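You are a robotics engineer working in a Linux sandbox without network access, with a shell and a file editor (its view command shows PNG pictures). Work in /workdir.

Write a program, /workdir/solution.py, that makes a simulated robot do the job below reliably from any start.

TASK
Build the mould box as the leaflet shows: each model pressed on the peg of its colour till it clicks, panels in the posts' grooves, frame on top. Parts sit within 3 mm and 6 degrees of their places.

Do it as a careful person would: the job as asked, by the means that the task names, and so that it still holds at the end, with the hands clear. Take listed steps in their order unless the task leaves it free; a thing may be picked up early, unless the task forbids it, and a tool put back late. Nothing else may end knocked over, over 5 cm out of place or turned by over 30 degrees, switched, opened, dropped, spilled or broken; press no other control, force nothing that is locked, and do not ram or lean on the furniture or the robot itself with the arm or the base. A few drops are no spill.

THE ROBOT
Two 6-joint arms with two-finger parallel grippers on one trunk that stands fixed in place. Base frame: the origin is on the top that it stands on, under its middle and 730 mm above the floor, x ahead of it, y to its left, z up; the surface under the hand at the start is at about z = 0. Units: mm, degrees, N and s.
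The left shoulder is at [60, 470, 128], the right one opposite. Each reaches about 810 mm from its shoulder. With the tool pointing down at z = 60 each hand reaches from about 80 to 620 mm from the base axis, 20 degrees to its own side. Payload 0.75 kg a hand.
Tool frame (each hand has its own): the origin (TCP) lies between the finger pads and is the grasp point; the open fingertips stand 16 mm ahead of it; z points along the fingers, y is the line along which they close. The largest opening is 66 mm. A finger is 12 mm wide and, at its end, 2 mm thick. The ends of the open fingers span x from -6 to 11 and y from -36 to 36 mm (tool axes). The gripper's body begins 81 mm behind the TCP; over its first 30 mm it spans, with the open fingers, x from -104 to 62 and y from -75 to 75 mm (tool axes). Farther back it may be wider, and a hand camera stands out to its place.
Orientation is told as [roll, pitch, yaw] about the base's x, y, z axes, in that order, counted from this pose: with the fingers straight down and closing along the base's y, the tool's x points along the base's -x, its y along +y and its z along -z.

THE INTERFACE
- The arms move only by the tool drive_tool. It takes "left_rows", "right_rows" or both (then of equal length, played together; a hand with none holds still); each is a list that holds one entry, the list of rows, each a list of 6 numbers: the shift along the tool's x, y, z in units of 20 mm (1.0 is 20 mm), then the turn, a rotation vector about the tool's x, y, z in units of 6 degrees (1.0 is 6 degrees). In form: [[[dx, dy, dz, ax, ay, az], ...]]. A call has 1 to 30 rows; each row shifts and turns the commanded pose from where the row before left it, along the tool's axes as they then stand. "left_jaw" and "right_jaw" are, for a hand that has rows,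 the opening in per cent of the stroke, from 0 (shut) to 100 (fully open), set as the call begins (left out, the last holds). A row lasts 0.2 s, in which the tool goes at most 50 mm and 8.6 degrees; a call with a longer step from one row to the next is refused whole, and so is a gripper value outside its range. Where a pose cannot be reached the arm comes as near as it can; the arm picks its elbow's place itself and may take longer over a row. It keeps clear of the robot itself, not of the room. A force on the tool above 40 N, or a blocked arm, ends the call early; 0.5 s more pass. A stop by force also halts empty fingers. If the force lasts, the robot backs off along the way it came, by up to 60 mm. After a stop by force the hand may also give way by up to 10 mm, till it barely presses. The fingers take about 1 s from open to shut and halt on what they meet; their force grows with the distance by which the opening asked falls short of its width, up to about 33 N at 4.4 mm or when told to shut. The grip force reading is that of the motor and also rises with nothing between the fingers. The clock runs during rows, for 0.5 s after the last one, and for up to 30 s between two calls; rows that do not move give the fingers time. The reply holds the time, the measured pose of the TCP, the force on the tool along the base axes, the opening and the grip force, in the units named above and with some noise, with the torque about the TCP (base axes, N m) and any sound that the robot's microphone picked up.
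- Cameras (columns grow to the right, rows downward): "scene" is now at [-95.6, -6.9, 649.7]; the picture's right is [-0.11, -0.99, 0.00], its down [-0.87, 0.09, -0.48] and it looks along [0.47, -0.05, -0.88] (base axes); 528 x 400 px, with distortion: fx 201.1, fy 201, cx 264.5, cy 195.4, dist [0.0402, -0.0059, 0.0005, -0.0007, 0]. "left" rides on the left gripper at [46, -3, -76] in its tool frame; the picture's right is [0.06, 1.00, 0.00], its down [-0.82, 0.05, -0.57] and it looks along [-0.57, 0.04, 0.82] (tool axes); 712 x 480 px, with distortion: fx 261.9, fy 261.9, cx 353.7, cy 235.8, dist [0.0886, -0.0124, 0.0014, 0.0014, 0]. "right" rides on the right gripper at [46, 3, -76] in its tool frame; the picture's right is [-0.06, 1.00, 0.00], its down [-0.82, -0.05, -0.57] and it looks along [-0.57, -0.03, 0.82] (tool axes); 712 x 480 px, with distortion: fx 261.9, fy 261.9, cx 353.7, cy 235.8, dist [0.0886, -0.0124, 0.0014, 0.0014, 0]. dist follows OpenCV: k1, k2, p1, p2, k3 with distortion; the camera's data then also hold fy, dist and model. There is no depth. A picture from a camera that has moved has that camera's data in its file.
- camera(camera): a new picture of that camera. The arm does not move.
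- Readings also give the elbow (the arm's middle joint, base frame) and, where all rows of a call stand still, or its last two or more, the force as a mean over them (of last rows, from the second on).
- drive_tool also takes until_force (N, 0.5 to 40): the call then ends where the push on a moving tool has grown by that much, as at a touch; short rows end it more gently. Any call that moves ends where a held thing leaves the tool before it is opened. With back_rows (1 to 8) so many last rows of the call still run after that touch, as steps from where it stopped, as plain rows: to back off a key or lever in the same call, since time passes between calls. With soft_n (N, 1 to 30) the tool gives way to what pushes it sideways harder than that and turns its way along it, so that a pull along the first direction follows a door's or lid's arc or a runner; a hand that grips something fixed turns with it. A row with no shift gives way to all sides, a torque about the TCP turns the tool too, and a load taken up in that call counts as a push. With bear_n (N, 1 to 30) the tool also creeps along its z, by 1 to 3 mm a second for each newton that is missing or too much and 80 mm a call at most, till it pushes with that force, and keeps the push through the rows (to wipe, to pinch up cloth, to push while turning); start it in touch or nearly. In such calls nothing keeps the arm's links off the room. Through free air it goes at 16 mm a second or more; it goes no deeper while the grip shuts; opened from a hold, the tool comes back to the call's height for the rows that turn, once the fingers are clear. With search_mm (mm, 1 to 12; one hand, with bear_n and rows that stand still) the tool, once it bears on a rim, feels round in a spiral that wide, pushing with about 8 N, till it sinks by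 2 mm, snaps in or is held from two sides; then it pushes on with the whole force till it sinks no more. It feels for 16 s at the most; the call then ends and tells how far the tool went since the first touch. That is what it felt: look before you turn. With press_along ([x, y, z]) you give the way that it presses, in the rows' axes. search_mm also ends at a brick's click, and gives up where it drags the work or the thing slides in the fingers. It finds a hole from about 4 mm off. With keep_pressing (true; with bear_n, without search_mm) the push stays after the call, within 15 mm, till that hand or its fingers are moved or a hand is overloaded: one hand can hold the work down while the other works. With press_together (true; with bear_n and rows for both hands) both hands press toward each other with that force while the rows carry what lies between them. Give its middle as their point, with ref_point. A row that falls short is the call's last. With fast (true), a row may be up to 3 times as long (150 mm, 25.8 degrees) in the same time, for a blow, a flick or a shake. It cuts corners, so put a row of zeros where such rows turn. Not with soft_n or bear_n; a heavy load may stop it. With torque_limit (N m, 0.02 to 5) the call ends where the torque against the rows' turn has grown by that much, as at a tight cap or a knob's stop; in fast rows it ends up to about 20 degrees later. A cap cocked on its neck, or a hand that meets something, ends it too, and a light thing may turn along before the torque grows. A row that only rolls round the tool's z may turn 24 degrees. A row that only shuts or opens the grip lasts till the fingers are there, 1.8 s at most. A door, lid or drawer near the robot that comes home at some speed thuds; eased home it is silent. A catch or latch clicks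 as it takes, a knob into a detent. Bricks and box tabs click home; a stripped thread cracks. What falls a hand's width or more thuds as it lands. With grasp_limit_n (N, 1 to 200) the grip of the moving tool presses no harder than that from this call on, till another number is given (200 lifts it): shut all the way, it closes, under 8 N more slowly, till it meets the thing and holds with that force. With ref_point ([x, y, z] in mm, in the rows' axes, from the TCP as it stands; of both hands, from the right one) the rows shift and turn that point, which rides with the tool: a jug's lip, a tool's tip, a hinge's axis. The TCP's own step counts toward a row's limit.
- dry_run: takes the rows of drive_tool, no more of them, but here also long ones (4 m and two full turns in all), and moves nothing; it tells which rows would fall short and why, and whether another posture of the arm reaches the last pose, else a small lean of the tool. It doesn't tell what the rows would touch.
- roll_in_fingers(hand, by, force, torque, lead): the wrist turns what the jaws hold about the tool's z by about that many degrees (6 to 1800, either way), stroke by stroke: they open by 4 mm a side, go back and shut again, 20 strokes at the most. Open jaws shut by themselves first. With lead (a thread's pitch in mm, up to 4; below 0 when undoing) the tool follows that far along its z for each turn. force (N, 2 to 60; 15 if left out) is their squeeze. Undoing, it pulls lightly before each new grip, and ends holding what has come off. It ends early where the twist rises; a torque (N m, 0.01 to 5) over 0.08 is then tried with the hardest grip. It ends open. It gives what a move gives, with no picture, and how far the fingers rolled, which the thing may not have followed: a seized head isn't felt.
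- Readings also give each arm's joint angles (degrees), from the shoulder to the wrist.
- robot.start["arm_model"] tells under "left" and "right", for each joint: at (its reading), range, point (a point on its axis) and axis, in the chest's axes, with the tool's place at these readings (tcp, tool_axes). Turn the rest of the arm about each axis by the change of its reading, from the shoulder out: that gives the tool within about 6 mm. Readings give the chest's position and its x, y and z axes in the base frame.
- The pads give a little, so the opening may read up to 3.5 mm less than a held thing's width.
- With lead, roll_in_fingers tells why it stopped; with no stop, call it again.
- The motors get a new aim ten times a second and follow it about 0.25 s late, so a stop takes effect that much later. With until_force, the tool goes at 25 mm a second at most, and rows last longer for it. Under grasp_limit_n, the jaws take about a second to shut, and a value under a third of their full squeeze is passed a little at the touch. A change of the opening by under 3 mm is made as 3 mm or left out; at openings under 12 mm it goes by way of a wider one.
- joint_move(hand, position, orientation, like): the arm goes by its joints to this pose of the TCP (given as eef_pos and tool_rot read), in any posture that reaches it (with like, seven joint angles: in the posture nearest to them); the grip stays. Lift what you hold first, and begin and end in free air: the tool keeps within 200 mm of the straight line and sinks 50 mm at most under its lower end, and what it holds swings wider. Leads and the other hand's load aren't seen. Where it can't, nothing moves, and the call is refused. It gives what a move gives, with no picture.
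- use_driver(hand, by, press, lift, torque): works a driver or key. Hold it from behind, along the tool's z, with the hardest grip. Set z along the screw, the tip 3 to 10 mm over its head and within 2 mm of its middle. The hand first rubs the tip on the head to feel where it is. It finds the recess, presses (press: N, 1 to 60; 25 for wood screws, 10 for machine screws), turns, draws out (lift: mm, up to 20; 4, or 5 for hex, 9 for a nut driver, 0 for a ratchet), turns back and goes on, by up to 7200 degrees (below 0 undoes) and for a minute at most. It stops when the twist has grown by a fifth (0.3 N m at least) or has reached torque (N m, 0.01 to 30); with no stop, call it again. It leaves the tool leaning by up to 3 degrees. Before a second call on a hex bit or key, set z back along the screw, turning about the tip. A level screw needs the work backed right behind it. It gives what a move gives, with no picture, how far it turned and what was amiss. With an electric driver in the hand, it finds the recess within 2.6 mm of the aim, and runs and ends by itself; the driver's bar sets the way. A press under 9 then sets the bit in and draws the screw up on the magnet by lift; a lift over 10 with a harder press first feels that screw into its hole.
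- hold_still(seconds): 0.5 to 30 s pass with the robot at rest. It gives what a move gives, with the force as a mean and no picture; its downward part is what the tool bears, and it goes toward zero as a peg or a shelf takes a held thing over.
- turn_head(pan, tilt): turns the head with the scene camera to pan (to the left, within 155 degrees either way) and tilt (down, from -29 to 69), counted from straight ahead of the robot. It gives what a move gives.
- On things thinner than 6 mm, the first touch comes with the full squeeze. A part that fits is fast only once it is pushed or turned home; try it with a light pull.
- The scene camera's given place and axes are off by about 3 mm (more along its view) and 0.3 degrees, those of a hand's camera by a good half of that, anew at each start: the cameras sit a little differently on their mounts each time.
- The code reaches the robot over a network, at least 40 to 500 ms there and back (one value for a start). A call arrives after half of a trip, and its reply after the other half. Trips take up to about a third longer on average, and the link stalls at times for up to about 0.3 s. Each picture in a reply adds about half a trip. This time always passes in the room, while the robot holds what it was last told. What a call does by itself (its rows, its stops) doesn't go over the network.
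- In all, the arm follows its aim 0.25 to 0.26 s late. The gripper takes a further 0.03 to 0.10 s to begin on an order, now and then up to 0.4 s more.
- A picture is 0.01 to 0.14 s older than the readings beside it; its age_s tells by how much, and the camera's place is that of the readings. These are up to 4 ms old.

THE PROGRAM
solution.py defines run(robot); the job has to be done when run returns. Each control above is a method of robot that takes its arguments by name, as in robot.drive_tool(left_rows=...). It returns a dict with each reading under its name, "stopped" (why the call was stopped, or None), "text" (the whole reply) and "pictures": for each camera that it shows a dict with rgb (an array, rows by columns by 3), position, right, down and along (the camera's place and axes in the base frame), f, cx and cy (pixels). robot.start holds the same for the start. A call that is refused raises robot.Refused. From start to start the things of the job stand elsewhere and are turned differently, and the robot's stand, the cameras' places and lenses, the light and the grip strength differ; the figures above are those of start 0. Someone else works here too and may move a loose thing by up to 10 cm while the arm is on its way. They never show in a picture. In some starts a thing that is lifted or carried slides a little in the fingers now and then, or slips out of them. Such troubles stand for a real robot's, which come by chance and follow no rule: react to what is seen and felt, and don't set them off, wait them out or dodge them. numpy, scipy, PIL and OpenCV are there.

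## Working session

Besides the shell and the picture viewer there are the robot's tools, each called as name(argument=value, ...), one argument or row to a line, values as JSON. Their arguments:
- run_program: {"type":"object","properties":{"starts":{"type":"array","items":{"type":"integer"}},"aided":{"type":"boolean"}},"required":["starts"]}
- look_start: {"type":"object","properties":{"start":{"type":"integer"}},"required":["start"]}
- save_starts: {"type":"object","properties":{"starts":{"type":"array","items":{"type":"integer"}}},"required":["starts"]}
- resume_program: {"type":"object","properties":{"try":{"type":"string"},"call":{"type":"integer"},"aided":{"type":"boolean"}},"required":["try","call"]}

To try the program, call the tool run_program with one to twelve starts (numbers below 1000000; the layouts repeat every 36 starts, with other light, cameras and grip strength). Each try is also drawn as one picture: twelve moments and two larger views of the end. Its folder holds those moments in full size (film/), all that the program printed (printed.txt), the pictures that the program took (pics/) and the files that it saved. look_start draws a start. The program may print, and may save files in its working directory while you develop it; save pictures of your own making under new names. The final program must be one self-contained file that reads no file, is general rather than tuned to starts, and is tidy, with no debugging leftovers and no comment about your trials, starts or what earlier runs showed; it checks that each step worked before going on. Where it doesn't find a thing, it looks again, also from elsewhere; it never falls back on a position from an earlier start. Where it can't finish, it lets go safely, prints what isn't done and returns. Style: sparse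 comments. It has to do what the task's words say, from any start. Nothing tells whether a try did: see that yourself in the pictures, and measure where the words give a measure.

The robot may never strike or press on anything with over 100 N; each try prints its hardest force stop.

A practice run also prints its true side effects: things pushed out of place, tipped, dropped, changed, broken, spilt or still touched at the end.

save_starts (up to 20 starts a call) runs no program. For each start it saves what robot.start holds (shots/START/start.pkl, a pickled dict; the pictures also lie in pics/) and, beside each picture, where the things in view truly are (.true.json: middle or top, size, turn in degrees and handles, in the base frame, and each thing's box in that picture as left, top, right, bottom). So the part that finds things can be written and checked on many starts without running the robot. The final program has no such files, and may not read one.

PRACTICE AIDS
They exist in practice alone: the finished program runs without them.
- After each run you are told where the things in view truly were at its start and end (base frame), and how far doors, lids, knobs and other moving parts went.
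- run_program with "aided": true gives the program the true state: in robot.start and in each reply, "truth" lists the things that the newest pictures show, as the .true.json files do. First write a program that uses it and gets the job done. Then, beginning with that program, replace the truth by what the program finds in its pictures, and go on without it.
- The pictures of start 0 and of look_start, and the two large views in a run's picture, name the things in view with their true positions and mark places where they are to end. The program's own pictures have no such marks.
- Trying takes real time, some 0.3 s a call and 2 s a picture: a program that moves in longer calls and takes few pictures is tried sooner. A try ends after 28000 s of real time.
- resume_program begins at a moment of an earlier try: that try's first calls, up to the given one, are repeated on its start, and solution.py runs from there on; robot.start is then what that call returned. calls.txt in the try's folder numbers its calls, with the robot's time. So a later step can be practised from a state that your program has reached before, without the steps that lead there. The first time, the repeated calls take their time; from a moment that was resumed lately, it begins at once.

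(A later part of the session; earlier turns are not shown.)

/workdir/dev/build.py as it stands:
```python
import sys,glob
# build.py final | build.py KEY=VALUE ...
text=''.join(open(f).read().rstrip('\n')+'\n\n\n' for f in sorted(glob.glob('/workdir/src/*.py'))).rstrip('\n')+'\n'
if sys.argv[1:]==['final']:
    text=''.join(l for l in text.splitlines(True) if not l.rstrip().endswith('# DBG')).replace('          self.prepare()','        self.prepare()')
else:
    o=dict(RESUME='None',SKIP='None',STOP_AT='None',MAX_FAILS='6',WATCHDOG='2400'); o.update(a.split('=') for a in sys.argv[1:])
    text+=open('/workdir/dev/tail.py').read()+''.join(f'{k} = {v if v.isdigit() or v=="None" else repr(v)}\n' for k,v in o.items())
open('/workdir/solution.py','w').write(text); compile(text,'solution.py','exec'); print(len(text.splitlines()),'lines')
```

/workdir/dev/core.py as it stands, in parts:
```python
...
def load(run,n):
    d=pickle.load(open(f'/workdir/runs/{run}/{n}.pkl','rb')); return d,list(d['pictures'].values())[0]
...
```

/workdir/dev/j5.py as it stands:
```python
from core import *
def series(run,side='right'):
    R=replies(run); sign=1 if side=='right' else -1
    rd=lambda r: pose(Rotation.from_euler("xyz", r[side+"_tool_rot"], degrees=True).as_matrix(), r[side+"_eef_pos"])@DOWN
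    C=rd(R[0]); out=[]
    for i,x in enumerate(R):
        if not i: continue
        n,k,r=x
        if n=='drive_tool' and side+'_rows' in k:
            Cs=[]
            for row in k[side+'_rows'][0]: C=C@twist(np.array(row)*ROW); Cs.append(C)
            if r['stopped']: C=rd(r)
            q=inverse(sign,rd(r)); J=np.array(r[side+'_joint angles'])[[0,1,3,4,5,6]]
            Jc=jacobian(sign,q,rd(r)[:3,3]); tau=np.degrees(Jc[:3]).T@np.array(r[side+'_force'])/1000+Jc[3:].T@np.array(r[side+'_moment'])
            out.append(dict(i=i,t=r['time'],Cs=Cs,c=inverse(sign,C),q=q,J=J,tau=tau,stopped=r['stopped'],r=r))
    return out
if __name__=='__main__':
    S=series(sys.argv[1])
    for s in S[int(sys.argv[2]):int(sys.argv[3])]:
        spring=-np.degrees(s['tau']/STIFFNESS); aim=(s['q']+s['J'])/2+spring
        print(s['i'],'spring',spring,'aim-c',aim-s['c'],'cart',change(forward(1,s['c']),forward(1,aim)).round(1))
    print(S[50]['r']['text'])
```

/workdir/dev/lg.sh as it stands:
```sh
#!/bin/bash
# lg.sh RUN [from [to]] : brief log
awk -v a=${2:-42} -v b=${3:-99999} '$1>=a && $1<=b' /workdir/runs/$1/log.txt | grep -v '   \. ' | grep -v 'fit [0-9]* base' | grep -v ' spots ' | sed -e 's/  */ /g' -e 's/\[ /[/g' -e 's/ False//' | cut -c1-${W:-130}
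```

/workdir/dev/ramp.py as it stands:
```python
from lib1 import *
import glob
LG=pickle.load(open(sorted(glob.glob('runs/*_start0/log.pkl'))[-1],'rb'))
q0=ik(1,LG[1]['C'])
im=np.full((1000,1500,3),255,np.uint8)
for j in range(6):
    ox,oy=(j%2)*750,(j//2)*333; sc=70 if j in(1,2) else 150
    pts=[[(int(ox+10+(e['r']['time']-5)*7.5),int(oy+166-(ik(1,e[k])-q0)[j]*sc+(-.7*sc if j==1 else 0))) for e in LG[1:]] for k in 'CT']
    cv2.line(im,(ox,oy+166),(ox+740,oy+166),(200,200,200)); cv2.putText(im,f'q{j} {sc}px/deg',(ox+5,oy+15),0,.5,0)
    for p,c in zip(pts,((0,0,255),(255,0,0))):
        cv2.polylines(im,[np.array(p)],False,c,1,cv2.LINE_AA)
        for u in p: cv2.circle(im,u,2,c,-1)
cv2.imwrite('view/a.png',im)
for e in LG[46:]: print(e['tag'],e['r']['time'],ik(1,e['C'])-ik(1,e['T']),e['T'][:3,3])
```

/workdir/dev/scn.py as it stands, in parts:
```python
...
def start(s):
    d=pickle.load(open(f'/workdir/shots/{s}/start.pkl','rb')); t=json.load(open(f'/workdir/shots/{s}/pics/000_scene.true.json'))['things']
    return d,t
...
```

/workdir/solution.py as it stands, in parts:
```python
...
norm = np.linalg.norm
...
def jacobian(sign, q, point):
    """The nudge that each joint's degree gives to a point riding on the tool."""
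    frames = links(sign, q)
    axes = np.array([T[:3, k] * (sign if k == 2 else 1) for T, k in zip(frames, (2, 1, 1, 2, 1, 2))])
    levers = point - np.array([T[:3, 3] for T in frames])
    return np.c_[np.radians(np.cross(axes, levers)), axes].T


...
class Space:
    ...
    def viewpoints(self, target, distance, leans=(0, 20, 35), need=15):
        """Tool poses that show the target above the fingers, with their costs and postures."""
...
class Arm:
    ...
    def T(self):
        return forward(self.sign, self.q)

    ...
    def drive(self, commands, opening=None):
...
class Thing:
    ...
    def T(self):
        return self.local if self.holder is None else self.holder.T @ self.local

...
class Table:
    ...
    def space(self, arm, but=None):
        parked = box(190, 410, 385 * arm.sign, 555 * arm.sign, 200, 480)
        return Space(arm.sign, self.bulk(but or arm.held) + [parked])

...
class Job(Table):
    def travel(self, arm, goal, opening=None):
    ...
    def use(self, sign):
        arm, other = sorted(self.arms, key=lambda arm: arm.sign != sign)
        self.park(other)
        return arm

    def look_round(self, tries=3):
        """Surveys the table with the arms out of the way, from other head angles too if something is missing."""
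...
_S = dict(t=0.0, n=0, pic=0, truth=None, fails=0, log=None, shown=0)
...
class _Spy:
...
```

```bash
cd /workdir/dev && ls -la --time-style=+%H:%M ikfit.py j?.py lag?.py exp?.py ramp.py fric*.py; cat ikfit.py; cat exp2.py | head -60; cat j6.py | head -40
```

```text
-rw-r--r-- 1 agent agent 1081 17:38 exp1.py
-rw-r--r-- 1 agent agent  832 17:47 exp2.py
-rw-r--r-- 1 agent agent 1203 18:12 exp3.py
-rw-r--r-- 1 agent agent 2121 18:15 exp4.py
-rw-r--r-- 1 agent agent 1002 16:07 fric.py
-rw-r--r-- 1 agent agent 1136 16:10 fric2.py
-rw-r--r-- 1 agent agent 1377 16:10 fric3.py
-rw-r--r-- 1 agent agent 2104 17:55 ikfit.py
-rw-r--r-- 1 agent agent  915 17:36 j1.py
-rw-r--r-- 1 agent agent  894 17:36 j2.py
-rw-r--r-- 1 agent agent 1443 17:37 j3.py
-rw-r--r-- 1 agent agent  322 17:42 j4.py
-rw-r--r-- 1 agent agent 1183 17:43 j5.py
-rw-r--r-- 1 agent agent  403 17:55 j6.py
-rw-r--r-- 1 agent agent 1298 17:54 lag1.py
-rw-r--r-- 1 agent agent 1385 17:56 lag2.py
-rw-r--r-- 1 agent agent  764 16:19 ramp.py
from j5 import *
def segments(run,side):
    sign=1 if side=='right' else -1; S=series(run,side); segs=[]; cur=[]
    for s in S:
        cs=inverse(sign,np.array(s['Cs']))
        if len(cs)>8 or (cur and abs(cs[-1]-cur[0][0][-1]).max()>9):
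            if len(cur)>4: segs.append(cur)
            cur=[]
        cur.append((cs,(s['J']*2+s['q'])/3 if 0 else s['J']))
    if len(cur)>4: segs.append(cur)
    out=[]
    for g in segs:
        q=g[len(g)//2][0][-1]; J=jacobian(sign,q,forward(sign,q)[:3,3]); J[:3]*=57.3/1000
        out.append((J,q,g,sign))
    return out
def simulate(seg,w,lam,tp,tr,sub,gain=1.,first=False,P=np.array([.12,1.05,.38,.1,.1,.1])):
    J,q0,g,sign=seg; W=np.repeat([1,w],3); A=J*W[:,None]; G=gain*np.linalg.solve(A.T@A+lam*np.eye(6),A.T@A)
    a=g[0][0][0].copy(); prev=a.copy(); q=a.copy(); pred=[]
    al=1-np.exp(-.2/sub/np.array([.134,.075,.081,.087,.17,.115]))
    for cs,_ in g:
        for c in cs:
            for t in range(1,sub+1):
                ct=prev+(c-prev)*t/sub
                if abs(c-prev).max()>1e-5:
                  for it in range(30):
                    e=J@(ct-a)
                    if (it or not first) and e[:3]@e[:3]<(tp*.0573)**2 and e[3:]@e[3:]<tr*tr: break
                    a=a+G@(ct-a)
                q=q+al*(np.clip(q,a-P,a+P)-q)
            prev=c
        q=q+.85*(np.clip(q,a-P,a+P)-q); pred.append(q)
    r=np.array([j for _,j in g])[1:]-np.array(pred)[1:]
    return r-r.mean(0)
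def score(segs,*a,**k):
    r=np.vstack([simulate(s,*a,**k) for s in segs]); return np.sqrt((r**2).mean(0))
if __name__=='__main__':
    segs=[s for run in('013_start1','013_start6','013_start13') for side in('right','left') for s in segments(run,side)]
    print(len(segs)); print('exact',score(segs,1,1e-9,.01,.01,1))
    res=[]
    for w in(.1,.2,.3,.5,1):
      for lam in(1e-4,1e-3,2.5e-3,1e-2,3e-2):
        for tp,tr in((1,.57),(.5,.57),(1,.3),(2,1.15)):
          for sub in(1,2):
            s=score(segs[::2],w,lam,tp,tr,sub); res.append((norm(s[[0,3,4,5]]),w,lam,tp,tr,sub,s))
    for r in sorted(res,key=lambda r:r[0])[:14]: print(*r)
def run(robot):
    job=Job(robot); job.look_round(1)
    random=np.random.default_rng(int(abs(robot.start['right_eef_pos'][0])*10))
    for arm in job.arms:
        job.use(arm.sign); space=job.space(arm)
        for _ in range(9):
            for _ in range(20):
                P,Q=space.viewpoints(np.array([random.uniform(100,430),-arm.sign*random.uniform(-100,400),60.]),random.uniform(50,90),(0,20,35,48),30)
                if len(P): break
            T=P[random.integers(len(P))]
            job.travel(arm,T)
            for d in ([0,0,-6,0,0,0],[.8,0,-4,0,0,0],[0,1,0,0,0,0],[-1,-.5,0,0,0,0],[0,0,5,0,0,0],random.normal(size=6)*[2,2,2,1,1,1],random.normal(size=6)*[2,2,2,1,1,1]):
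                goal=nudge(arm.T,np.array(d,float)); arm.glide(goal,(0,0,0),(1,1,.4,.4,.4,.4)); note('miss',np.array(d),change(arm.T,goal))
from j5 import *
S=series(sys.argv[1],sys.argv[4] if len(sys.argv)>4 else 'right'); sign=-1 if len(sys.argv)>4 else 1
for p,s in zip(S,S[1:]):
    if int(sys.argv[2])<=s['i']<=int(sys.argv[3]):
        if len(s['Cs'])>6: print(s['i'],'J',s['J'],'lag',s['c']-s['J']); continue
        print(s['i'],'last',inverse(sign,s['Cs'][-2])-p['J'],'centre',s['c']-p['J'],'moved',s['J']-p['J'],'lag',s['c']-s['J'])
```

```bash
cd /workdir && cat > dev/exp5.py <<'E'

def run(robot):
    timer = _th.Timer(700, lambda: _os._exit(3)); timer.daemon = True; timer.start()
    robot = _Spy(robot)
    job = Job(robot); job.look_round(1)
    random = np.random.default_rng(int(abs(robot.start['right_eef_pos'][0]) * 10))
    out = []
    for arm in job.arms:
        job.use(arm.sign); space = job.space(arm)
        for _ in range(20):
            P, Q = space.viewpoints(np.array([random.uniform(200, 380), -arm.sign * random.uniform(-50, 100), 90.]), 60, (0, 20, 35), 30)
            if len(P): break
        job.travel(arm, P[random.integers(len(P))])
        c = arm.command.copy()
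        per = 1 / norm(jacobian(arm.sign, arm.q, arm.T[:3, 3])[:3, 1])
        e1 = np.eye(6)[1] * per
        def go(tag, cs):
            arm.drive(cs); out.append((tag, arm.sign, np.array(cs), arm.reading.copy(), arm.told.copy()))
        for _ in range(3): go('jog+', [c - 2.4 * e1, c])
        for _ in range(3): go('jog-', [c + 2.4 * e1, c])
        for _ in range(2): go('big+', [c - 5 * e1, c])
        for _ in range(2): go('big-', [c + 5 * e1, c])
        for _ in range(3): go('tiny', [c + 0.05 * e1 * k for k in (1, 0, 1, 0, 1, 0)])
        for _ in range(2): go('still', [c] * 6)
        d = np.array([.06, 0, 0, .15, .15, .15])
        for tag in ('stairjog', 'stair', 'stairjog2'):
            for k in [1, 2, 3, 4, 5, 6, 7, 8, 7, 6, 5, 4, 3, 2, 1, 0]:
                x = c + k * d
                go(tag, [x] if tag == 'stair' else [x - 2.4 * e1, x] if tag == 'stairjog' else [x + 3 * e1, x - 3 * e1, x + 3 * e1, x - 3 * e1, x])
        for _ in range(14):
            x = c + random.normal(size=6) * [.2, 0, 0, .6, .6, .6]
            go('random', [x + 3 * e1, x - 3 * e1, x])
    _pk.dump(out, open('exp5.pkl', 'wb'))
    print('done', _S['t'])
E
python3 dev/build.py && cat dev/exp5.py >> solution.py && python3 -m py_compile solution.py
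```

```text
1685 lines
```

run_program(
  starts=[1,6,13],
  aided=true,
)

```text
start 1: the program ran to its end; ended at 229 s after 165 calls; force stops 0; side effects: none; picture: runs/018_start1/film.png
truly, at the start (base frame, mm): mould base middle [334.0, -52.0, 12.0], turned -141.0 degrees; corner post middle [122.0, -23.0, 36.0], turned 98.0 degrees; corner post middle [281.0, 340.0, 36.0], turned -9.0 degrees; corner post middle [256.0, 284.0, 36.0], turned 139.0 degrees; corner post middle [65.0, 132.0, 36.0], turned 153.0 degrees; short side panel middle [350.0, 207.0, 34.0], turned -111.0 degrees; short side panel middle [383.0, 194.0, 34.0], turned -111.0 degrees; long side panel middle [417.0, 181.0, 34.0], turned -111.0 degrees; long side panel middle [450.0, 168.0, 34.0], turned -111.0 degrees; tie frame middle [402.0, -263.0, 6.0], turned -3.0 degrees; model buoy middle [121.0, -225.0, 13.0], turned -64.0 degrees; model cask middle [315.0, -435.0, 11.0], turned -6.0 degrees; model capstan middle [428.0, -371.0, 12.0], turned 53.0 degrees; slotted block middle [400.0, 188.0, 11.0], turned -111.0 degrees; mould box leaflet middle [614.0, 15.0, 133.0], turned -92.0 degrees; silicone tub middle [650.0, -370.0, 65.0], turned -90.0 degrees
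truly, at the end (base frame, mm): mould base middle [334.0, -52.0, 12.0], turned -141.0 degrees; corner post middle [122.0, -23.0, 36.0], turned 98.0 degrees; corner post middle [281.0, 340.0, 36.0], turned -9.0 degrees; corner post middle [256.0, 284.0, 36.0], turned 139.0 degrees; corner post middle [65.0, 132.0, 36.0], turned 153.0 degrees; short side panel middle [350.0, 207.0, 34.0], turned -111.0 degrees; short side panel middle [383.0, 194.0, 34.0], turned -111.0 degrees; long side panel middle [417.0, 181.0, 34.0], turned -111.0 degrees; long side panel middle [450.0, 168.0, 34.0], turned -111.0 degrees; tie frame middle [402.0, -263.0, 6.0], turned -3.0 degrees; model buoy middle [121.0, -225.0, 13.0], turned -64.0 degrees; model cask middle [315.0, -435.0, 11.0], turned -6.0 degrees; model capstan middle [428.0, -371.0, 12.0], turned 53.0 degrees; slotted block middle [400.0, 188.0, 11.0], turned -111.0 degrees; mould box leaflet middle [614.0, 15.0, 133.0], turned -92.0 degrees; silicone tub middle [650.0, -470.0, 65.0], turned -90.0 degrees
done 229.2

start 6: the program ran to its end; ended at 236 s after 163 calls; force stops 0; side effects: none; picture: runs/018_start6/film.png
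truly, at the start (base frame, mm): mould base middle [332.0, -46.0, 12.0], turned -19.0 degrees; corner post middle [16.0, 213.0, 36.0], turned -69.0 degrees; corner post middle [434.0, 265.0, 36.0], turned -69.0 degrees; corner post middle [188.0, 203.0, 36.0], turned 58.0 degrees; corner post middle [209.0, 263.0, 36.0], turned 79.0 degrees; short side panel middle [265.0, 211.0, 34.0], turned -88.0 degrees; short side panel middle [301.0, 212.0, 34.0], turned -88.0 degrees; long side panel middle [337.0, 214.0, 34.0], turned -88.0 degrees; long side panel middle [373.0, 215.0, 34.0], turned -88.0 degrees; tie frame middle [321.0, -298.0, 6.0], turned 137.0 degrees; model buoy middle [99.0, -211.0, 13.0], turned 19.0 degrees; model cask middle [23.0, -193.0, 11.0], turned -172.0 degrees; model capstan middle [138.0, -132.0, 12.0], turned -84.0 degrees; slotted block middle [319.0, 213.0, 11.0], turned -88.0 degrees; mould box leaflet middle [565.0, -4.0, 133.0], turned -91.0 degrees; silicone tub middle [600.0, -320.0, 65.0], turned -90.0 degrees
truly, at the end (base frame, mm): mould base middle [332.0, -46.0, 12.0], turned -19.0 degrees; corner post middle [16.0, 213.0, 36.0], turned -69.0 degrees; corner post middle [434.0, 265.0, 36.0], turned -69.0 degrees; corner post middle [188.0, 203.0, 36.0], turned 58.0 degrees; corner post middle [209.0, 263.0, 36.0], turned 79.0 degrees; short side panel middle [265.0, 211.0, 34.0], turned -88.0 degrees; short side panel middle [301.0, 212.0, 34.0], turned -88.0 degrees; long side panel middle [337.0, 214.0, 34.0], turned -88.0 degrees; long side panel middle [373.0, 215.0, 34.0], turned -88.0 degrees; tie frame middle [321.0, -298.0, 6.0], turned 137.0 degrees; model buoy middle [99.0, -211.0, 13.0], turned 19.0 degrees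; model cask middle [23.0, -193.0, 11.0], turned -172.0 degrees; model capstan middle [138.0, -132.0, 12.0], turned -84.0 degrees; mould box leaflet middle [565.0, -4.0, 133.0], turned -91.0 degrees; slotted block middle [319.0, 213.0, 11.0], turned -88.0 degrees; silicone tub middle [600.0, -420.0, 65.0], turned -90.0 degrees
done 236.0

start 13: the program ran to its end; ended at 211 s after 163 calls; force stops 0; side effects: none; picture: runs/018_start13/film.png
truly, at the start (base frame, mm): mould base middle [201.0, 39.0, 12.0], turned -117.0 degrees; corner post middle [399.0, 7.0, 36.0], turned 124.0 degrees; corner post middle [442.0, 251.0, 36.0], turned -162.0 degrees; corner post middle [394.0, 349.0, 36.0], turned -43.0 degrees; corner post middle [427.0, 155.0, 36.0], turned 50.0 degrees; short side panel middle [270.0, 228.0, 34.0], turned -83.0 degrees; short side panel middle [306.0, 233.0, 34.0], turned -83.0 degrees; long side panel middle [341.0, 237.0, 34.0], turned -83.0 degrees; long side panel middle [377.0, 241.0, 34.0], turned -83.0 degrees; tie frame middle [275.0, -210.0, 6.0], turned 92.0 degrees; model buoy middle [139.0, -243.0, 13.0], turned -154.0 degrees; model cask middle [414.0, -251.0, 11.0], turned 155.0 degrees; model capstan middle [88.0, -309.0, 12.0], turned -12.0 degrees; slotted block middle [323.0, 235.0, 11.0], turned -83.0 degrees; mould box leaflet middle [578.0, -19.0, 133.0], turned -94.0 degrees; model paint pot middle [662.0, 356.0, 24.0], turned -78.0 degrees
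truly, at the end (base frame, mm): mould base middle [201.0, 39.0, 12.0], turned -117.0 degrees; corner post middle [399.0, 7.0, 36.0], turned 124.0 degrees; corner post middle [442.0, 251.0, 36.0], turned -162.0 degrees; corner post middle [394.0, 349.0, 36.0], turned -43.0 degrees; corner post middle [427.0, 155.0, 36.0], turned 50.0 degrees; short side panel middle [270.0, 228.0, 34.0], turned -83.0 degrees; short side panel middle [306.0, 233.0, 34.0], turned -83.0 degrees; long side panel middle [341.0, 237.0, 34.0], turned -83.0 degrees; long side panel middle [377.0, 241.0, 34.0], turned -83.0 degrees; tie frame middle [275.0, -210.0, 6.0], turned 92.0 degrees; model buoy middle [139.0, -243.0, 13.0], turned -154.0 degrees; model cask middle [414.0, -251.0, 11.0], turned 155.0 degrees; model capstan middle [88.0, -309.0, 12.0], turned -12.0 degrees; slotted block middle [323.0, 235.0, 11.0], turned -83.0 degrees; mould box leaflet middle [578.0, -19.0, 133.0], turned -94.0 degrees; silicone tub middle [650.0, -420.0, 65.0], turned -90.0 degrees
done 210.8
```

```bash
cd /workdir/dev && python3 - <<'E'
from core import *
out=pickle.load(open('/workdir/runs/018_start6/exp5.pkl','rb'))
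base=None
for i,(tag,sign,cs,reading,told) in enumerate(out[:77]):
    if i==0: base=cs[-1]
    lag=cs[-1]-reading
    J=jacobian(sign,reading,told[:3,3])
    print(f'{tag:9s}',(cs[-1]-base)[[0,3]],'lag',lag,'cart',J@(lag*[1,0,0,1,1,1]))
E
```

```text
jog+      [0. 0.] lag [ 0.03 -1.22  0.    0.06 -0.22 -0.1 ] cart [-0.15  0.88  0.22  0.2  -0.06  0.14]
jog+      [0. 0.] lag [-0.07 -1.21 -0.01  0.14 -0.23 -0.2 ] cart [ 0.41  0.61  0.2   0.22 -0.01  0.13]
jog+      [0. 0.] lag [-0.07 -1.19 -0.04  0.14 -0.17 -0.2 ] cart [0.4  0.39 0.13 0.16 0.01 0.12]
jog-      [0. 0.] lag [-0.06 -1.2  -0.04  0.06 -0.36 -0.19] cart [ 0.74  0.94  0.38  0.31 -0.14  0.16]
jog-      [0. 0.] lag [-0.05 -1.18 -0.15 -0.05  0.12 -0.2 ] cart [ 0.41 -0.66 -0.12 -0.18 -0.04  0.13]
jog-      [0. 0.] lag [-0.03 -1.21 -0.15 -0.05 -0.16 -0.2 ] cart [ 0.57  0.31  0.2   0.08 -0.15  0.18]
big+      [0. 0.] lag [-0.03 -1.19 -0.17 -0.05 -0.18 -0.21] cart [ 0.59  0.38  0.22  0.09 -0.17  0.2 ]
big+      [0. 0.] lag [-0.05 -1.18 -0.13  0.04 -0.36 -0.21] cart [ 0.74  0.94  0.38  0.29 -0.16  0.19]
big-      [0. 0.] lag [-0.04 -1.16 -0.24  0.05 -0.07 -0.2 ] cart [ 0.26  0.11  0.06  0.03 -0.03  0.15]
big-      [0. 0.] lag [-0.02 -1.2  -0.25  0.05 -0.27 -0.2 ] cart [ 0.37  0.79  0.28  0.22 -0.11  0.19]
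tiny      [0. 0.] lag [-0.03 -1.18 -0.3  -0.05 -0.14 -0.21] cart [ 0.5   0.26  0.17  0.05 -0.15  0.2 ]
tiny      [0. 0.] lag [-0.01 -1.19 -0.24 -0.13 -0.17 -0.2 ] cart [ 0.6   0.34  0.24  0.05 -0.23  0.23]
tiny      [0. 0.] lag [-0.01 -1.13 -0.21 -0.14 -0.17 -0.21] cart [ 0.72  0.29  0.25  0.04 -0.25  0.23]
still     [0. 0.] lag [-0.02 -1.13 -0.19 -0.15 -0.16 -0.21] cart [ 0.77  0.22  0.23  0.03 -0.24  0.22]
still     [0. 0.] lag [-0.02 -1.14 -0.13 -0.15 -0.18 -0.2 ] cart [ 0.77  0.31  0.26  0.06 -0.25  0.22]
stairjog  [0.06 0.15] lag [ 0.04 -1.13 -0.14  0.   -0.05 -0.06] cart [-0.25  0.3   0.05  0.03 -0.03  0.09]
stairjog  [0.12 0.3 ] lag [ 0.09 -1.13 -0.15  0.06  0.1  -0.  ] cart [-1.02  0.15 -0.13 -0.07  0.09  0.07]
stairjog  [0.18 0.45] lag [ 0.03 -1.13 -0.23  0.19  0.07 -0.05] cart [-0.84  0.12 -0.16  0.    0.19  0.02]
stairjog  [0.24 0.6 ] lag [ 0.07 -1.12 -0.35  0.24  0.34  0.  ] cart [-1.61 -0.5  -0.47 -0.21  0.35 -0.03]
stairjog  [0.3  0.75] lag [ 0.11 -1.14 -0.36 -0.21 -0.11  0.16] cart [-0.2   0.54  0.19  0.04 -0.19  0.02]
stairjog  [0.36 0.9 ] lag [ 0.16 -1.12 -0.36 -0.12 -0.07  0.31] cart [-0.84  0.72  0.12  0.08 -0.06 -0.1 ]
stairjog  [0.42 1.05] lag [ 0.06 -1.1  -0.37  0.    0.07  0.25] cart [-0.59  0.05 -0.07 -0.01  0.09 -0.18]
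stairjog  [0.48 1.2 ] lag [ 0.1  -1.1  -0.34  0.13  0.15  0.39] cart [-1.3   0.08 -0.2   0.    0.26 -0.31]
stairjog  [0.42 1.05] lag [ 0.01 -1.1  -0.33 -0.01 -0.1   0.24] cart [ 0.04  0.35  0.11  0.14  0.01 -0.2 ]
stairjog  [0.36 0.9 ] lag [-0.05 -1.06 -0.33 -0.24 -0.27  0.09] cart [ 1.39  0.33  0.37  0.17 -0.3  -0.06]
stairjog  [0.3  0.75] lag [-0.09 -1.08 -0.26 -0.31 -0.44 -0.05] cart [ 2.11  0.62  0.57  0.26 -0.46  0.07]
stairjog  [0.24 0.6 ] lag [-0.14 -1.07 -0.26 -0.05 -0.19 -0.29] cart [ 1.5  -0.06  0.22  0.08 -0.19  0.16]
stairjog  [0.18 0.45] lag [-0.19 -1.06 -0.26 -0.1  -0.23 -0.44] cart [ 2.08 -0.21  0.28  0.07 -0.28  0.26]
stairjog  [0.12 0.3 ] lag [-0.06 -1.08 -0.24 -0.27  0.03  0.1 ] cart [ 1.18 -0.68  0.06 -0.12 -0.2  -0.11]
stairjog  [0.06 0.15] lag [-0.1  -1.07 -0.25 -0.31 -0.02 -0.05] cart [ 1.65 -0.69  0.15 -0.12 -0.3   0.01]
stairjog  [0. 0.] lag [ 0.01 -1.06 -0.22 -0.47 -0.17 -0.11] cart [ 1.45 -0.03  0.37 -0.07 -0.51  0.22]
stair     [0.06 0.15] lag [ 0.08 -1.06 -0.22 -0.32 -0.01  0.04] cart [ 0.3  -0.03  0.14 -0.11 -0.28  0.09]
stair     [0.12 0.3 ] lag [ 0.16 -1.11 -0.14 -0.15 -0.15  0.2 ] cart [-0.69  0.95  0.22  0.12 -0.15  0.02]
stair     [0.18 0.45] lag [ 0.22 -1.1  -0.11 -0.   -0.09  0.35] cart [-1.6   1.17  0.1   0.16  0.05 -0.1 ]
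stair     [0.24 0.6 ] lag [ 0.22 -1.1  -0.1   0.17  0.06  0.41] cart [-2.32  0.95 -0.13  0.11  0.27 -0.2 ]
stair     [0.3  0.75] lag [ 0.28 -1.12 -0.11 -0.29  0.22  0.54] cart [-1.71  0.12 -0.14 -0.2  -0.03 -0.2 ]
stair     [0.36 0.9 ] lag [ 0.15 -1.09 -0.13  0.06  0.24  0.4 ] cart [-1.64 -0.08 -0.29 -0.1   0.25 -0.27]
stair     [0.42 1.05] lag [ 0.15 -1.1  -0.15 -0.    0.19  0.05] cart [-1.4   0.02 -0.2  -0.16  0.08  0.08]
stair     [0.48 1.2 ] lag [ 0.18 -1.1  -0.17  0.17  0.32  0.09] cart [-2.29 -0.05 -0.41 -0.2   0.3   0.02]
stair     [0.42 1.05] lag [ 0.1  -1.08 -0.23  0.02  0.18 -0.05] cart [-1.11 -0.12 -0.21 -0.17  0.08  0.12]
stair     [0.36 0.9 ] lag [ 0.04 -1.07 -0.25 -0.15 -0.08 -0.2 ] cart [ 0.22  0.21  0.14 -0.04 -0.21  0.26]
stair     [0.3  0.75] lag [ 0.01 -1.09 -0.24  0.02 -0.12 -0.15] cart [ 0.04  0.41  0.12  0.08 -0.07  0.16]
stair     [0.24 0.6 ] lag [-0.07 -1.07 -0.31 -0.05 -0.06 -0.01] cart [ 0.79 -0.18  0.08  0.03 -0.07 -0.05]
stair     [0.18 0.45] lag [-0.12 -1.07 -0.32 -0.19 -0.2  -0.14] cart [ 1.75 -0.12  0.29  0.07 -0.28  0.07]
stair     [0.12 0.3 ] lag [-0.15 -1.05 -0.32 -0.37 -0.28 -0.11] cart [ 2.53 -0.2   0.44  0.07 -0.46  0.06]
stair     [0.06 0.15] lag [-0.06 -1.04 -0.36 -0.4  -0.15 -0.05] cart [ 1.77 -0.26  0.32 -0.04 -0.43  0.08]
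stair     [0. 0.] lag [ 0.02 -1.06 -0.33 -0.57 -0.07  0.2 ] cart [ 1.46 -0.38  0.29 -0.13 -0.48 -0.05]
stairjog2 [0.06 0.15] lag [ 0.08 -1.07 -0.33  0.   -0.22  0.26] cart [-0.4   1.01  0.24  0.26 -0.02 -0.13]
stairjog2 [0.12 0.3 ] lag [ 0.16 -1.06 -0.31 -0.04 -0.15  0.42] cart [-1.    1.07  0.18  0.22  0.01 -0.2 ]
stairjog2 [0.18 0.45] lag [ 0.14 -1.05 -0.3   0.01 -0.1  -0.03] cart [-1.03  0.89  0.1   0.09 -0.03  0.18]
stairjog2 [0.24 0.6 ] lag [ 0.08 -1.05 -0.32  0.05  0.24 -0.1 ] cart [-1.08 -0.34 -0.28 -0.22  0.11  0.14]
stairjog2 [0.3  0.75] lag [-0.08 -1.04 -0.33  0.08 -0.03 -0.26] cart [ 0.48 -0.17 -0.   -0.    0.    0.14]
stairjog2 [0.36 0.9 ] lag [-0.01 -1.04 -0.34 -0.04  0.21 -0.09] cart [-0.08 -0.74 -0.21 -0.23  0.02  0.06]
stairjog2 [0.42 1.05] lag [ 0.05 -1.02 -0.59  0.1   0.59  0.05] cart [-1.39 -1.51 -0.68 -0.49  0.34 -0.09]
stairjog2 [0.48 1.2 ] lag [ 0.07 -0.99 -0.65 -0.14  0.39  0.19] cart [-0.6  -1.11 -0.36 -0.37  0.07 -0.13]
stairjog2 [0.42 1.05] lag [ 0.04 -0.98 -0.64 -0.08  0.27  0.04] cart [-0.44 -0.76 -0.26 -0.27  0.04 -0.01]
stairjog2 [0.36 0.9 ] lag [-0.04 -1.03 -0.57 -0.03  0.33 -0.1 ] cart [-0.02 -1.19 -0.34 -0.33  0.08  0.03]
stairjog2 [0.3  0.75] lag [-0.07 -1.02 -0.54 -0.1   0.19  0.16] cart [ 0.58 -0.99 -0.17 -0.18  0.02 -0.22]
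stairjog2 [0.24 0.6 ] lag [-0.   -1.01 -0.52 -0.05  0.36  0.2 ] cart [-0.29 -1.17 -0.38 -0.3   0.15 -0.23]
stairjog2 [0.18 0.45] lag [-0.01 -1.03 -0.46 -0.01  0.18  0.06] cart [-0.07 -0.63 -0.2  -0.16  0.08 -0.09]
stairjog2 [0.12 0.3 ] lag [-0.05 -1.04 -0.11  0.06  0.04 -0.09] cart [ 0.15 -0.25 -0.07 -0.04  0.05  0.02]
stairjog2 [0.06 0.15] lag [-0.07 -1.03 -0.32 -0.01  0.06 -0.16] cart [ 0.52 -0.5  -0.07 -0.1  -0.02  0.07]
stairjog2 [0. 0.] lag [ 0.02 -1.04 -0.32 -0.13  0.26  0.2 ] cart [-0.11 -0.87 -0.24 -0.24  0.04 -0.18]
random    [0.23 0.28] lag [ 0.22 -1.01 -0.37 -0.26  0.11  0.37] cart [-1.17  0.27 -0.02 -0.12 -0.1  -0.09]
random    [-0.13  0.05] lag [-0.14 -1.03 -0.38  0.01  0.06 -0.19] cart [ 1.04 -0.75 -0.07 -0.09 -0.02  0.02]
random    [ 0.01 -0.6 ] lag [ 0.04 -1.01 -0.39 -0.05  0.26  0.32] cart [-0.47 -0.7  -0.26 -0.17  0.13 -0.29]
random    [-0.09  1.12] lag [ 0.03 -0.98 -0.43  0.15  0.2   0.37] cart [-0.89 -0.32 -0.28 -0.04  0.31 -0.37]
random    [-0.17 -1.74] lag [ 0.09 -0.98 -0.44 -0.4   0.18  0.38] cart [ 0.16 -0.66 -0.03 -0.23 -0.19 -0.22]
random    [0.   0.58] lag [ 0.27 -1.02 -0.42 -0.06  0.34  0.38] cart [-2.39 -0.   -0.38 -0.24  0.18 -0.12]
random    [-0.04 -0.39] lag [ 0.22 -1.01 -0.44 -0.05  0.18 -0.07] cart [-1.82  0.33 -0.18 -0.2   0.01  0.27]
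random    [-0.13 -0.78] lag [ 0.15 -1.   -0.45 -0.03  0.19  0.23] cart [-1.33  0.03 -0.2  -0.12  0.1  -0.08]
random    [ 0.26 -0.69] lag [ 0.29 -0.99 -0.41 -0.15  0.03  0.01] cart [-1.92  0.93  0.03 -0.09 -0.12  0.31]
random    [0.41 0.9 ] lag [ 0.33 -0.98 -0.43 -0.16  0.28  0.16] cart [-2.59  0.33 -0.29 -0.28  0.02  0.18]
random    [0.07 0.61] lag [ 0.01 -1.   -0.42 -0.04  0.19 -0.3 ] cart [-0.22 -0.58 -0.2  -0.26 -0.03  0.28]
random    [ 0.16 -0.16] lag [ 0.09 -0.99 -0.41 -0.22  0.15  0.17] cart [-0.25 -0.36 -0.07 -0.18 -0.1  -0.05]
random    [-0.07  0.32] lag [ 0.12 -1.   -0.41 -0.32  0.25  0.71] cart [-0.43 -0.64 -0.16 -0.19 -0.   -0.52]
random    [-0.01  1.08] lag [ 0.16 -1.04 -0.42  0.04  0.18  0.12] cart [-1.62  0.17 -0.22 -0.12  0.14  0.02]
```

```bash
cd /workdir && for s in 6 1 13; do echo "--- $s"; W=90 dev/lg.sh 017_start$s | awk '/plan post/{exit} 1' | grep 'rubbed\|plan\|held\|bear\|lowered' | sed -e 's/\] \[[^]]*\]$/]/' | awk '{if($3=="fit"){print "   ",$5,$6,$7,$9,$10,$11,$16}else if($3=="plan"){print $3,$4,$11,$12,$13}else{print "      ",$3,$5,$6,$7,$8,$9,$10,$NF}}' | head -48; done
```

```text
--- 6
plan cask lean 34.17 45.00
    held cask 0.73 [-14.86 0.07 25.52] 
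    held cask 0.74 [-14.76 0.08 25.39] 
       rubbed -0.50 [0.02 3.88 8.33 0.83 0.07 ]
       rubbed -0.30 [0.06 1.86 7.3 0.36 1.74 0.11]
       rubbed 0.46 [-0.77 0.53 6.54 1.56 2.15 -1.48]
       rubbed 1.45 [-1.01 0.41 5.55 1.18 2.55 -0.67]
       rubbed 4.97 [-0.65 0.36 2.03 1.25 2.2 -0.13]
       lowered 0.38 1.78 -0.33 -0.11 2.63]  2.63]
    held cask 0.75 [-14.93 0.07 25.4 
       bear [-0.17 0.4 1.43 -0.02 0.18 2.81] 2.81]
       bear [0.29 0.05 0. -0.29 0.26 3.36] True
    held cask 0.74 [-15.27 0.17 24.98] -1.71
plan buoy ] lean 45.04
    held buoy 0.66 [-8.39 0.23 20.22] 
    held buoy 0.66 [-8.44 0.25 20.3 
       rubbed 3.28 [-0.74 0.82 3.72 0.19 0.15 0.67]
       rubbed 3.82 [-0.54 0.75 3.18 0.4 0.43 0.48]
       lowered -0.07 3.27 0.29 0.08 1.12]  1.12]
    held buoy 0.63 [-8.41 0.26 20.25] 
       bear [0.31 -0.04 3.35 0.16 -0.02 1.31] 1.31]
       bear [0.38 0.02 3.15 0.03 0.02 1.53] 1.53]
       bear [0.17 -0.05 2.27 -0.15 -0.09 2.09] True
    held buoy 0.70 [-8.32 0.32 20.18] -0.07
plan capstan ] lean 48.01
    held capstan 0.73 [-8.12 0.04 17.61] -1.69
    held capstan 0.72 [-8.14 0.04 17.65] 
    held capstan 0.75 [-8.1 0.08 17.65] 0.08
       rubbed 0.42 [-0.48 1.67 6.58 -1.92 -0.31 -1.85]
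       rubbed 0.24 [0.34 3.11 6.76 -2.45 -0.63 -2.17]
       rubbed 1.43 [-0.08 1.37 5.57 -3.32 -0.7 -2.03]
       rubbed 3.36 [-0.6 0.78 3.64 -4.4 -0.75 -2.44]
       rubbed 3.32 [-0.35 1.44 3.68 -3.75 -0.47 -3.43]
    held capstan 0.69 [-8.91 0.1 16.26] -7.47
    held capstan 0.69 [-8.85 0.14 16.35] 
    held capstan 0.69 [-8.83 0.13 16.33] 
       rubbed -0.50 [1.62 2.9 8.59 -4.04 1.92 -11.12]
       rubbed 0.77 [0.18 0.69 6.23 -5. -0.08 -8.99]
       rubbed 1.15 [0.48 1.96 5.85 -5.48 -0.66 -9.18]
       rubbed 1.47 [-0.14 1.93 5.53 -6.1 -0.66 -9.04]
       rubbed 1.26 [1.38 1.9 5.74 -6.59 -0.79 -9.35]
    held capstan 0.60 [-7.69 0.05 15.33] -1.17
    held capstan 0.61 [-7.71 0.05 15.33] 
       rubbed 0.56 [0.62 1.38 6.44 -3.67 1.88 -8.96]
       rubbed 2.08 [-0.22 1.56 4.92 -4.13 -0.73 -6.98]
       rubbed 3.35 [-0.41 0.82 3.65 -4.8 -0.2 -7.59]
       rubbed 4.64 [-0.02 0.65 2.36 -5.49 -0.24 -8.09]
       lowered 0.8 2.66 -5.02 -0.54 -7.86]  -7.86]
--- 1
plan cask lean 41.02 38.00
    held cask 0.69 [-14.03 0.1 26.31] -2.92
    held cask 0.70 [-14.14 0.16 26.37] -0.1
       rubbed -0.43 [2.31 0.48 7.43 -1.79 0.78 -4.66]
       rubbed -0.50 [2.65 1.07 7.98 -2.51 -0.23 -4.87]
       rubbed -0.17 [1.14 -0.22 7.17 -3.41 -0.75 -4.47]
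       rubbed 1.58 [-0.12 -0.59 5.42 -2.25 1.03 -8.41]
       rubbed 4.73 [0.01 -0.94 2.27 -3.45 0.78 -10.95]
       lowered 0.52 1.32 -3.34 0.99 -11.06]  -11.06]
    held cask 0.68 [-14.86 -0. 25.59] 
       bear [-0.64 -1.26 1.18 -5.82 2.02 -11.29] -11.29]
       bear [-1.23 -2.57 0.18 -5.93 2.13 -11.43] True
    held cask 0.69 [-13.62 0.11 26.3 -0.16
plan buoy ] lean 52.09
    held buoy 0.48 [-4.43 -0.05 22.13] 
    held buoy 0.49 [-4.38 -0.08 22.12] 
       rubbed -0.50 [2.63 1.35 7.8 2.29 -1.95 -6.68]
       rubbed 0.34 [2.54 0.53 6.66 2.72 -1.54 ]
       rubbed 1.81 [1.58 0.06 5.19 3.03 -1.07 -7.73]
       rubbed 2.04 [1.57 0.22 4.96 3.41 -1.35 -7.65]
       rubbed 2.67 [1.62 0. 4.33 3.67 -1.66 -7.53]
    held buoy 0.49 [-4.39 -0.09 22. 
    held buoy 0.49 [-4.38 -0.13 21.98] 
       rubbed 0.02 [1.94 1.25 6.98 2.28 -2.98 -5.58]
       rubbed 0.74 [1.52 0.46 6.26 1.73 -2.07 -3.79]
       rubbed 1.91 [1.19 0.04 5.09 2.02 -2.1 -3.53]
       rubbed 1.99 [1.31 0.38 5.01 2.71 -2.29 -3.51]
       rubbed 1.70 [1.1 0.49 5.3 3.07 -2.39 -3.32]
    held buoy 0.50 [-4.36 -0.17 22.02] 
    held buoy 0.49 [-4.34 -0.21 22.02] 
       rubbed -0.50 [1.85 1.47 9.02 2.12 -3.26 0.77]
       rubbed -0.50 [2.29 1.67 8.98 2.56 -3.65 0.92]
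       rubbed -0.50 [1.79 1.13 7.9 2.98 -3.61 0.67]
       rubbed 0.76 [1.72 0.89 6.24 3.36 -3.56 0.93]
       rubbed 1.14 [1.4 0.62 5.86 3.11 -2.66 ]
plan buoy ] lean 24.47
    held buoy 0.50 [-4.45 -0.26 22.15] 
    held buoy 0.49 [-4.41 -0.26 22.07] 
       rubbed -0.50 [2.2 1.48 7.52 -0.16 0.08 ]
       rubbed -0.15 [1.78 0.92 7.15 0.03 0.55 -0.13]
       rubbed 0.39 [1.88 0.49 6.61 0.33 0.61 ]
       rubbed 1.93 [1.83 0.7 5.07 0.81 0.6 -0.73]
       rubbed 1.57 [1.42 0.56 5.43 1.11 0.71 -0.77]
    held buoy 0.49 [-4.37 -0.28 22.01] 
    held buoy 0.48 [-4.37 -0.29 22.02] 
    held buoy 0.47 [-4.36 -0.31 22.05] 
       rubbed -0.50 [1.92 2.02 7.9 0.78 0.06 0.13]
       rubbed -0.50 [1.93 1.31 8.41 1.08 0.23 -0.23]
--- 13
plan cask lean 10.98 11.00
    held cask 0.75 [24.27 0.03 9.31] 
plan cask lean 40.96 38.00
    held cask 0.74 [-8.14 -0.05 24.26] 
    held cask 0.77 [-8.18 -0.01 24.33] 
       rubbed 1.65 [-0.47 -0.28 5.35 1.11 -1.03 -0.69]
       rubbed 1.58 [-0.45 0.42 5.42 1.7 0.28 -3.73]
       rubbed 0.69 [-0.47 0.31 6.31 1.55 -2.57 -1.48]
       rubbed 1.13 [-0.83 0.77 5.87 1.69 0.3 -6.26]
       rubbed 1.14 [-0.51 0.74 5.86 1.48 -2.87 -3.95]
    held cask 0.71 [-8.31 -0.02 24. 
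       rubbed 0.74 [-0.49 0.54 6.26 2.18 0.1 -9.51]
       rubbed 1.05 [-0.75 0.18 5.95 2.06 -3.63 -6.75]
       rubbed 1.25 [-0.62 -0.1 5.75 2.25 -0.13 -13.19]
       rubbed 1.48 [-0.42 0.83 5.52 2.95 -0.31 -14.96]
       rubbed 1.73 [-0.58 0.36 5.27 3.49 -0.36 -16.65]
    held cask 0.78 [-8.4 0.13 23.88] 
       rubbed 2.03 [-0.39 0.59 4.97 2.87 -0.26 -17.28]
       rubbed 2.17 [-0.29 0.65 4.83 3.65 -0.33 -18.85]
       rubbed 2.24 [-0.24 0.72 4.76 4.32 -0.36 -20.28]
       rubbed 2.21 [-0.32 0.23 4.79 5.02 -1.02 -21.03]
       rubbed 2.22 [-0.21 0.29 4.78 6.08 -0.98 -23.47]
plan cask ] lean 44.37
    held cask 0.78 [-8.89 0.22 23.51] -1.53
    held cask 0.78 [-8.99 0.16 23.36] 
       rubbed 1.59 [-0.01 0.06 5.41 -0.92 1.58 -3.69]
       rubbed 1.93 [0. -0.08 5.07 -1.16 -1.41 ]
       rubbed 1.27 [-0.02 0.25 5.73 -0.35 -0.36 -4.06]
       rubbed 1.10 [0.09 0.47 5.9 -0.51 -3.23 -1.88]
       rubbed 1.54 [0.22 1.05 5.46 -0.36 -0.24 -6.82]
    held cask 0.70 [-8.57 0.09 23.52] 
       rubbed 1.12 [-0.23 0.03 5.88 0.49 -3.59 -4.22]
       rubbed 1.12 [-0.23 0.46 5.88 0.81 0.01 -9.93]
       rubbed 0.84 [-0.12 0.89 6.16 0.77 -3.71 -7.27]
       rubbed 1.60 [0.03 0.73 5.4 0.81 -0.25 -13.22]
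       rubbed 1.48 [0.22 1.01 5.52 1.62 0.95 -15.41]
    held cask 0.81 [-9.11 0.26 23.15] 
       rubbed 1.09 [-0.19 0.69 5.91 0.97 -0.89 -16.13]
       rubbed 1.50 [0.03 -0.01 5.5 1.66 0.94 -18.84]
       rubbed 0.80 [-0.07 0.73 6.2 2.64 -0.24 -18.85]
       rubbed 1.98 [0.06 0.36 5.02 3.16 -0.37 -20.15]
       rubbed 1.90 [0.09 -0.16 5.1 3.9 -0.78 ]
plan cask ] lean 42.16
    held cask 0.76 [-8.89 0.31 23.17] 
    held cask 0.74 [-8.92 0.06 23.17] 
       rubbed 0.84 [0.08 0.6 6.16 -0.11 0.03 -1.35]
       rubbed 0.87 [-0.14 0.61 6.13 -0.46 -2.47 0.55]
       rubbed 0.95 [0.12 -0.23 6.05 -0.51 -0.41 -3.03]
```

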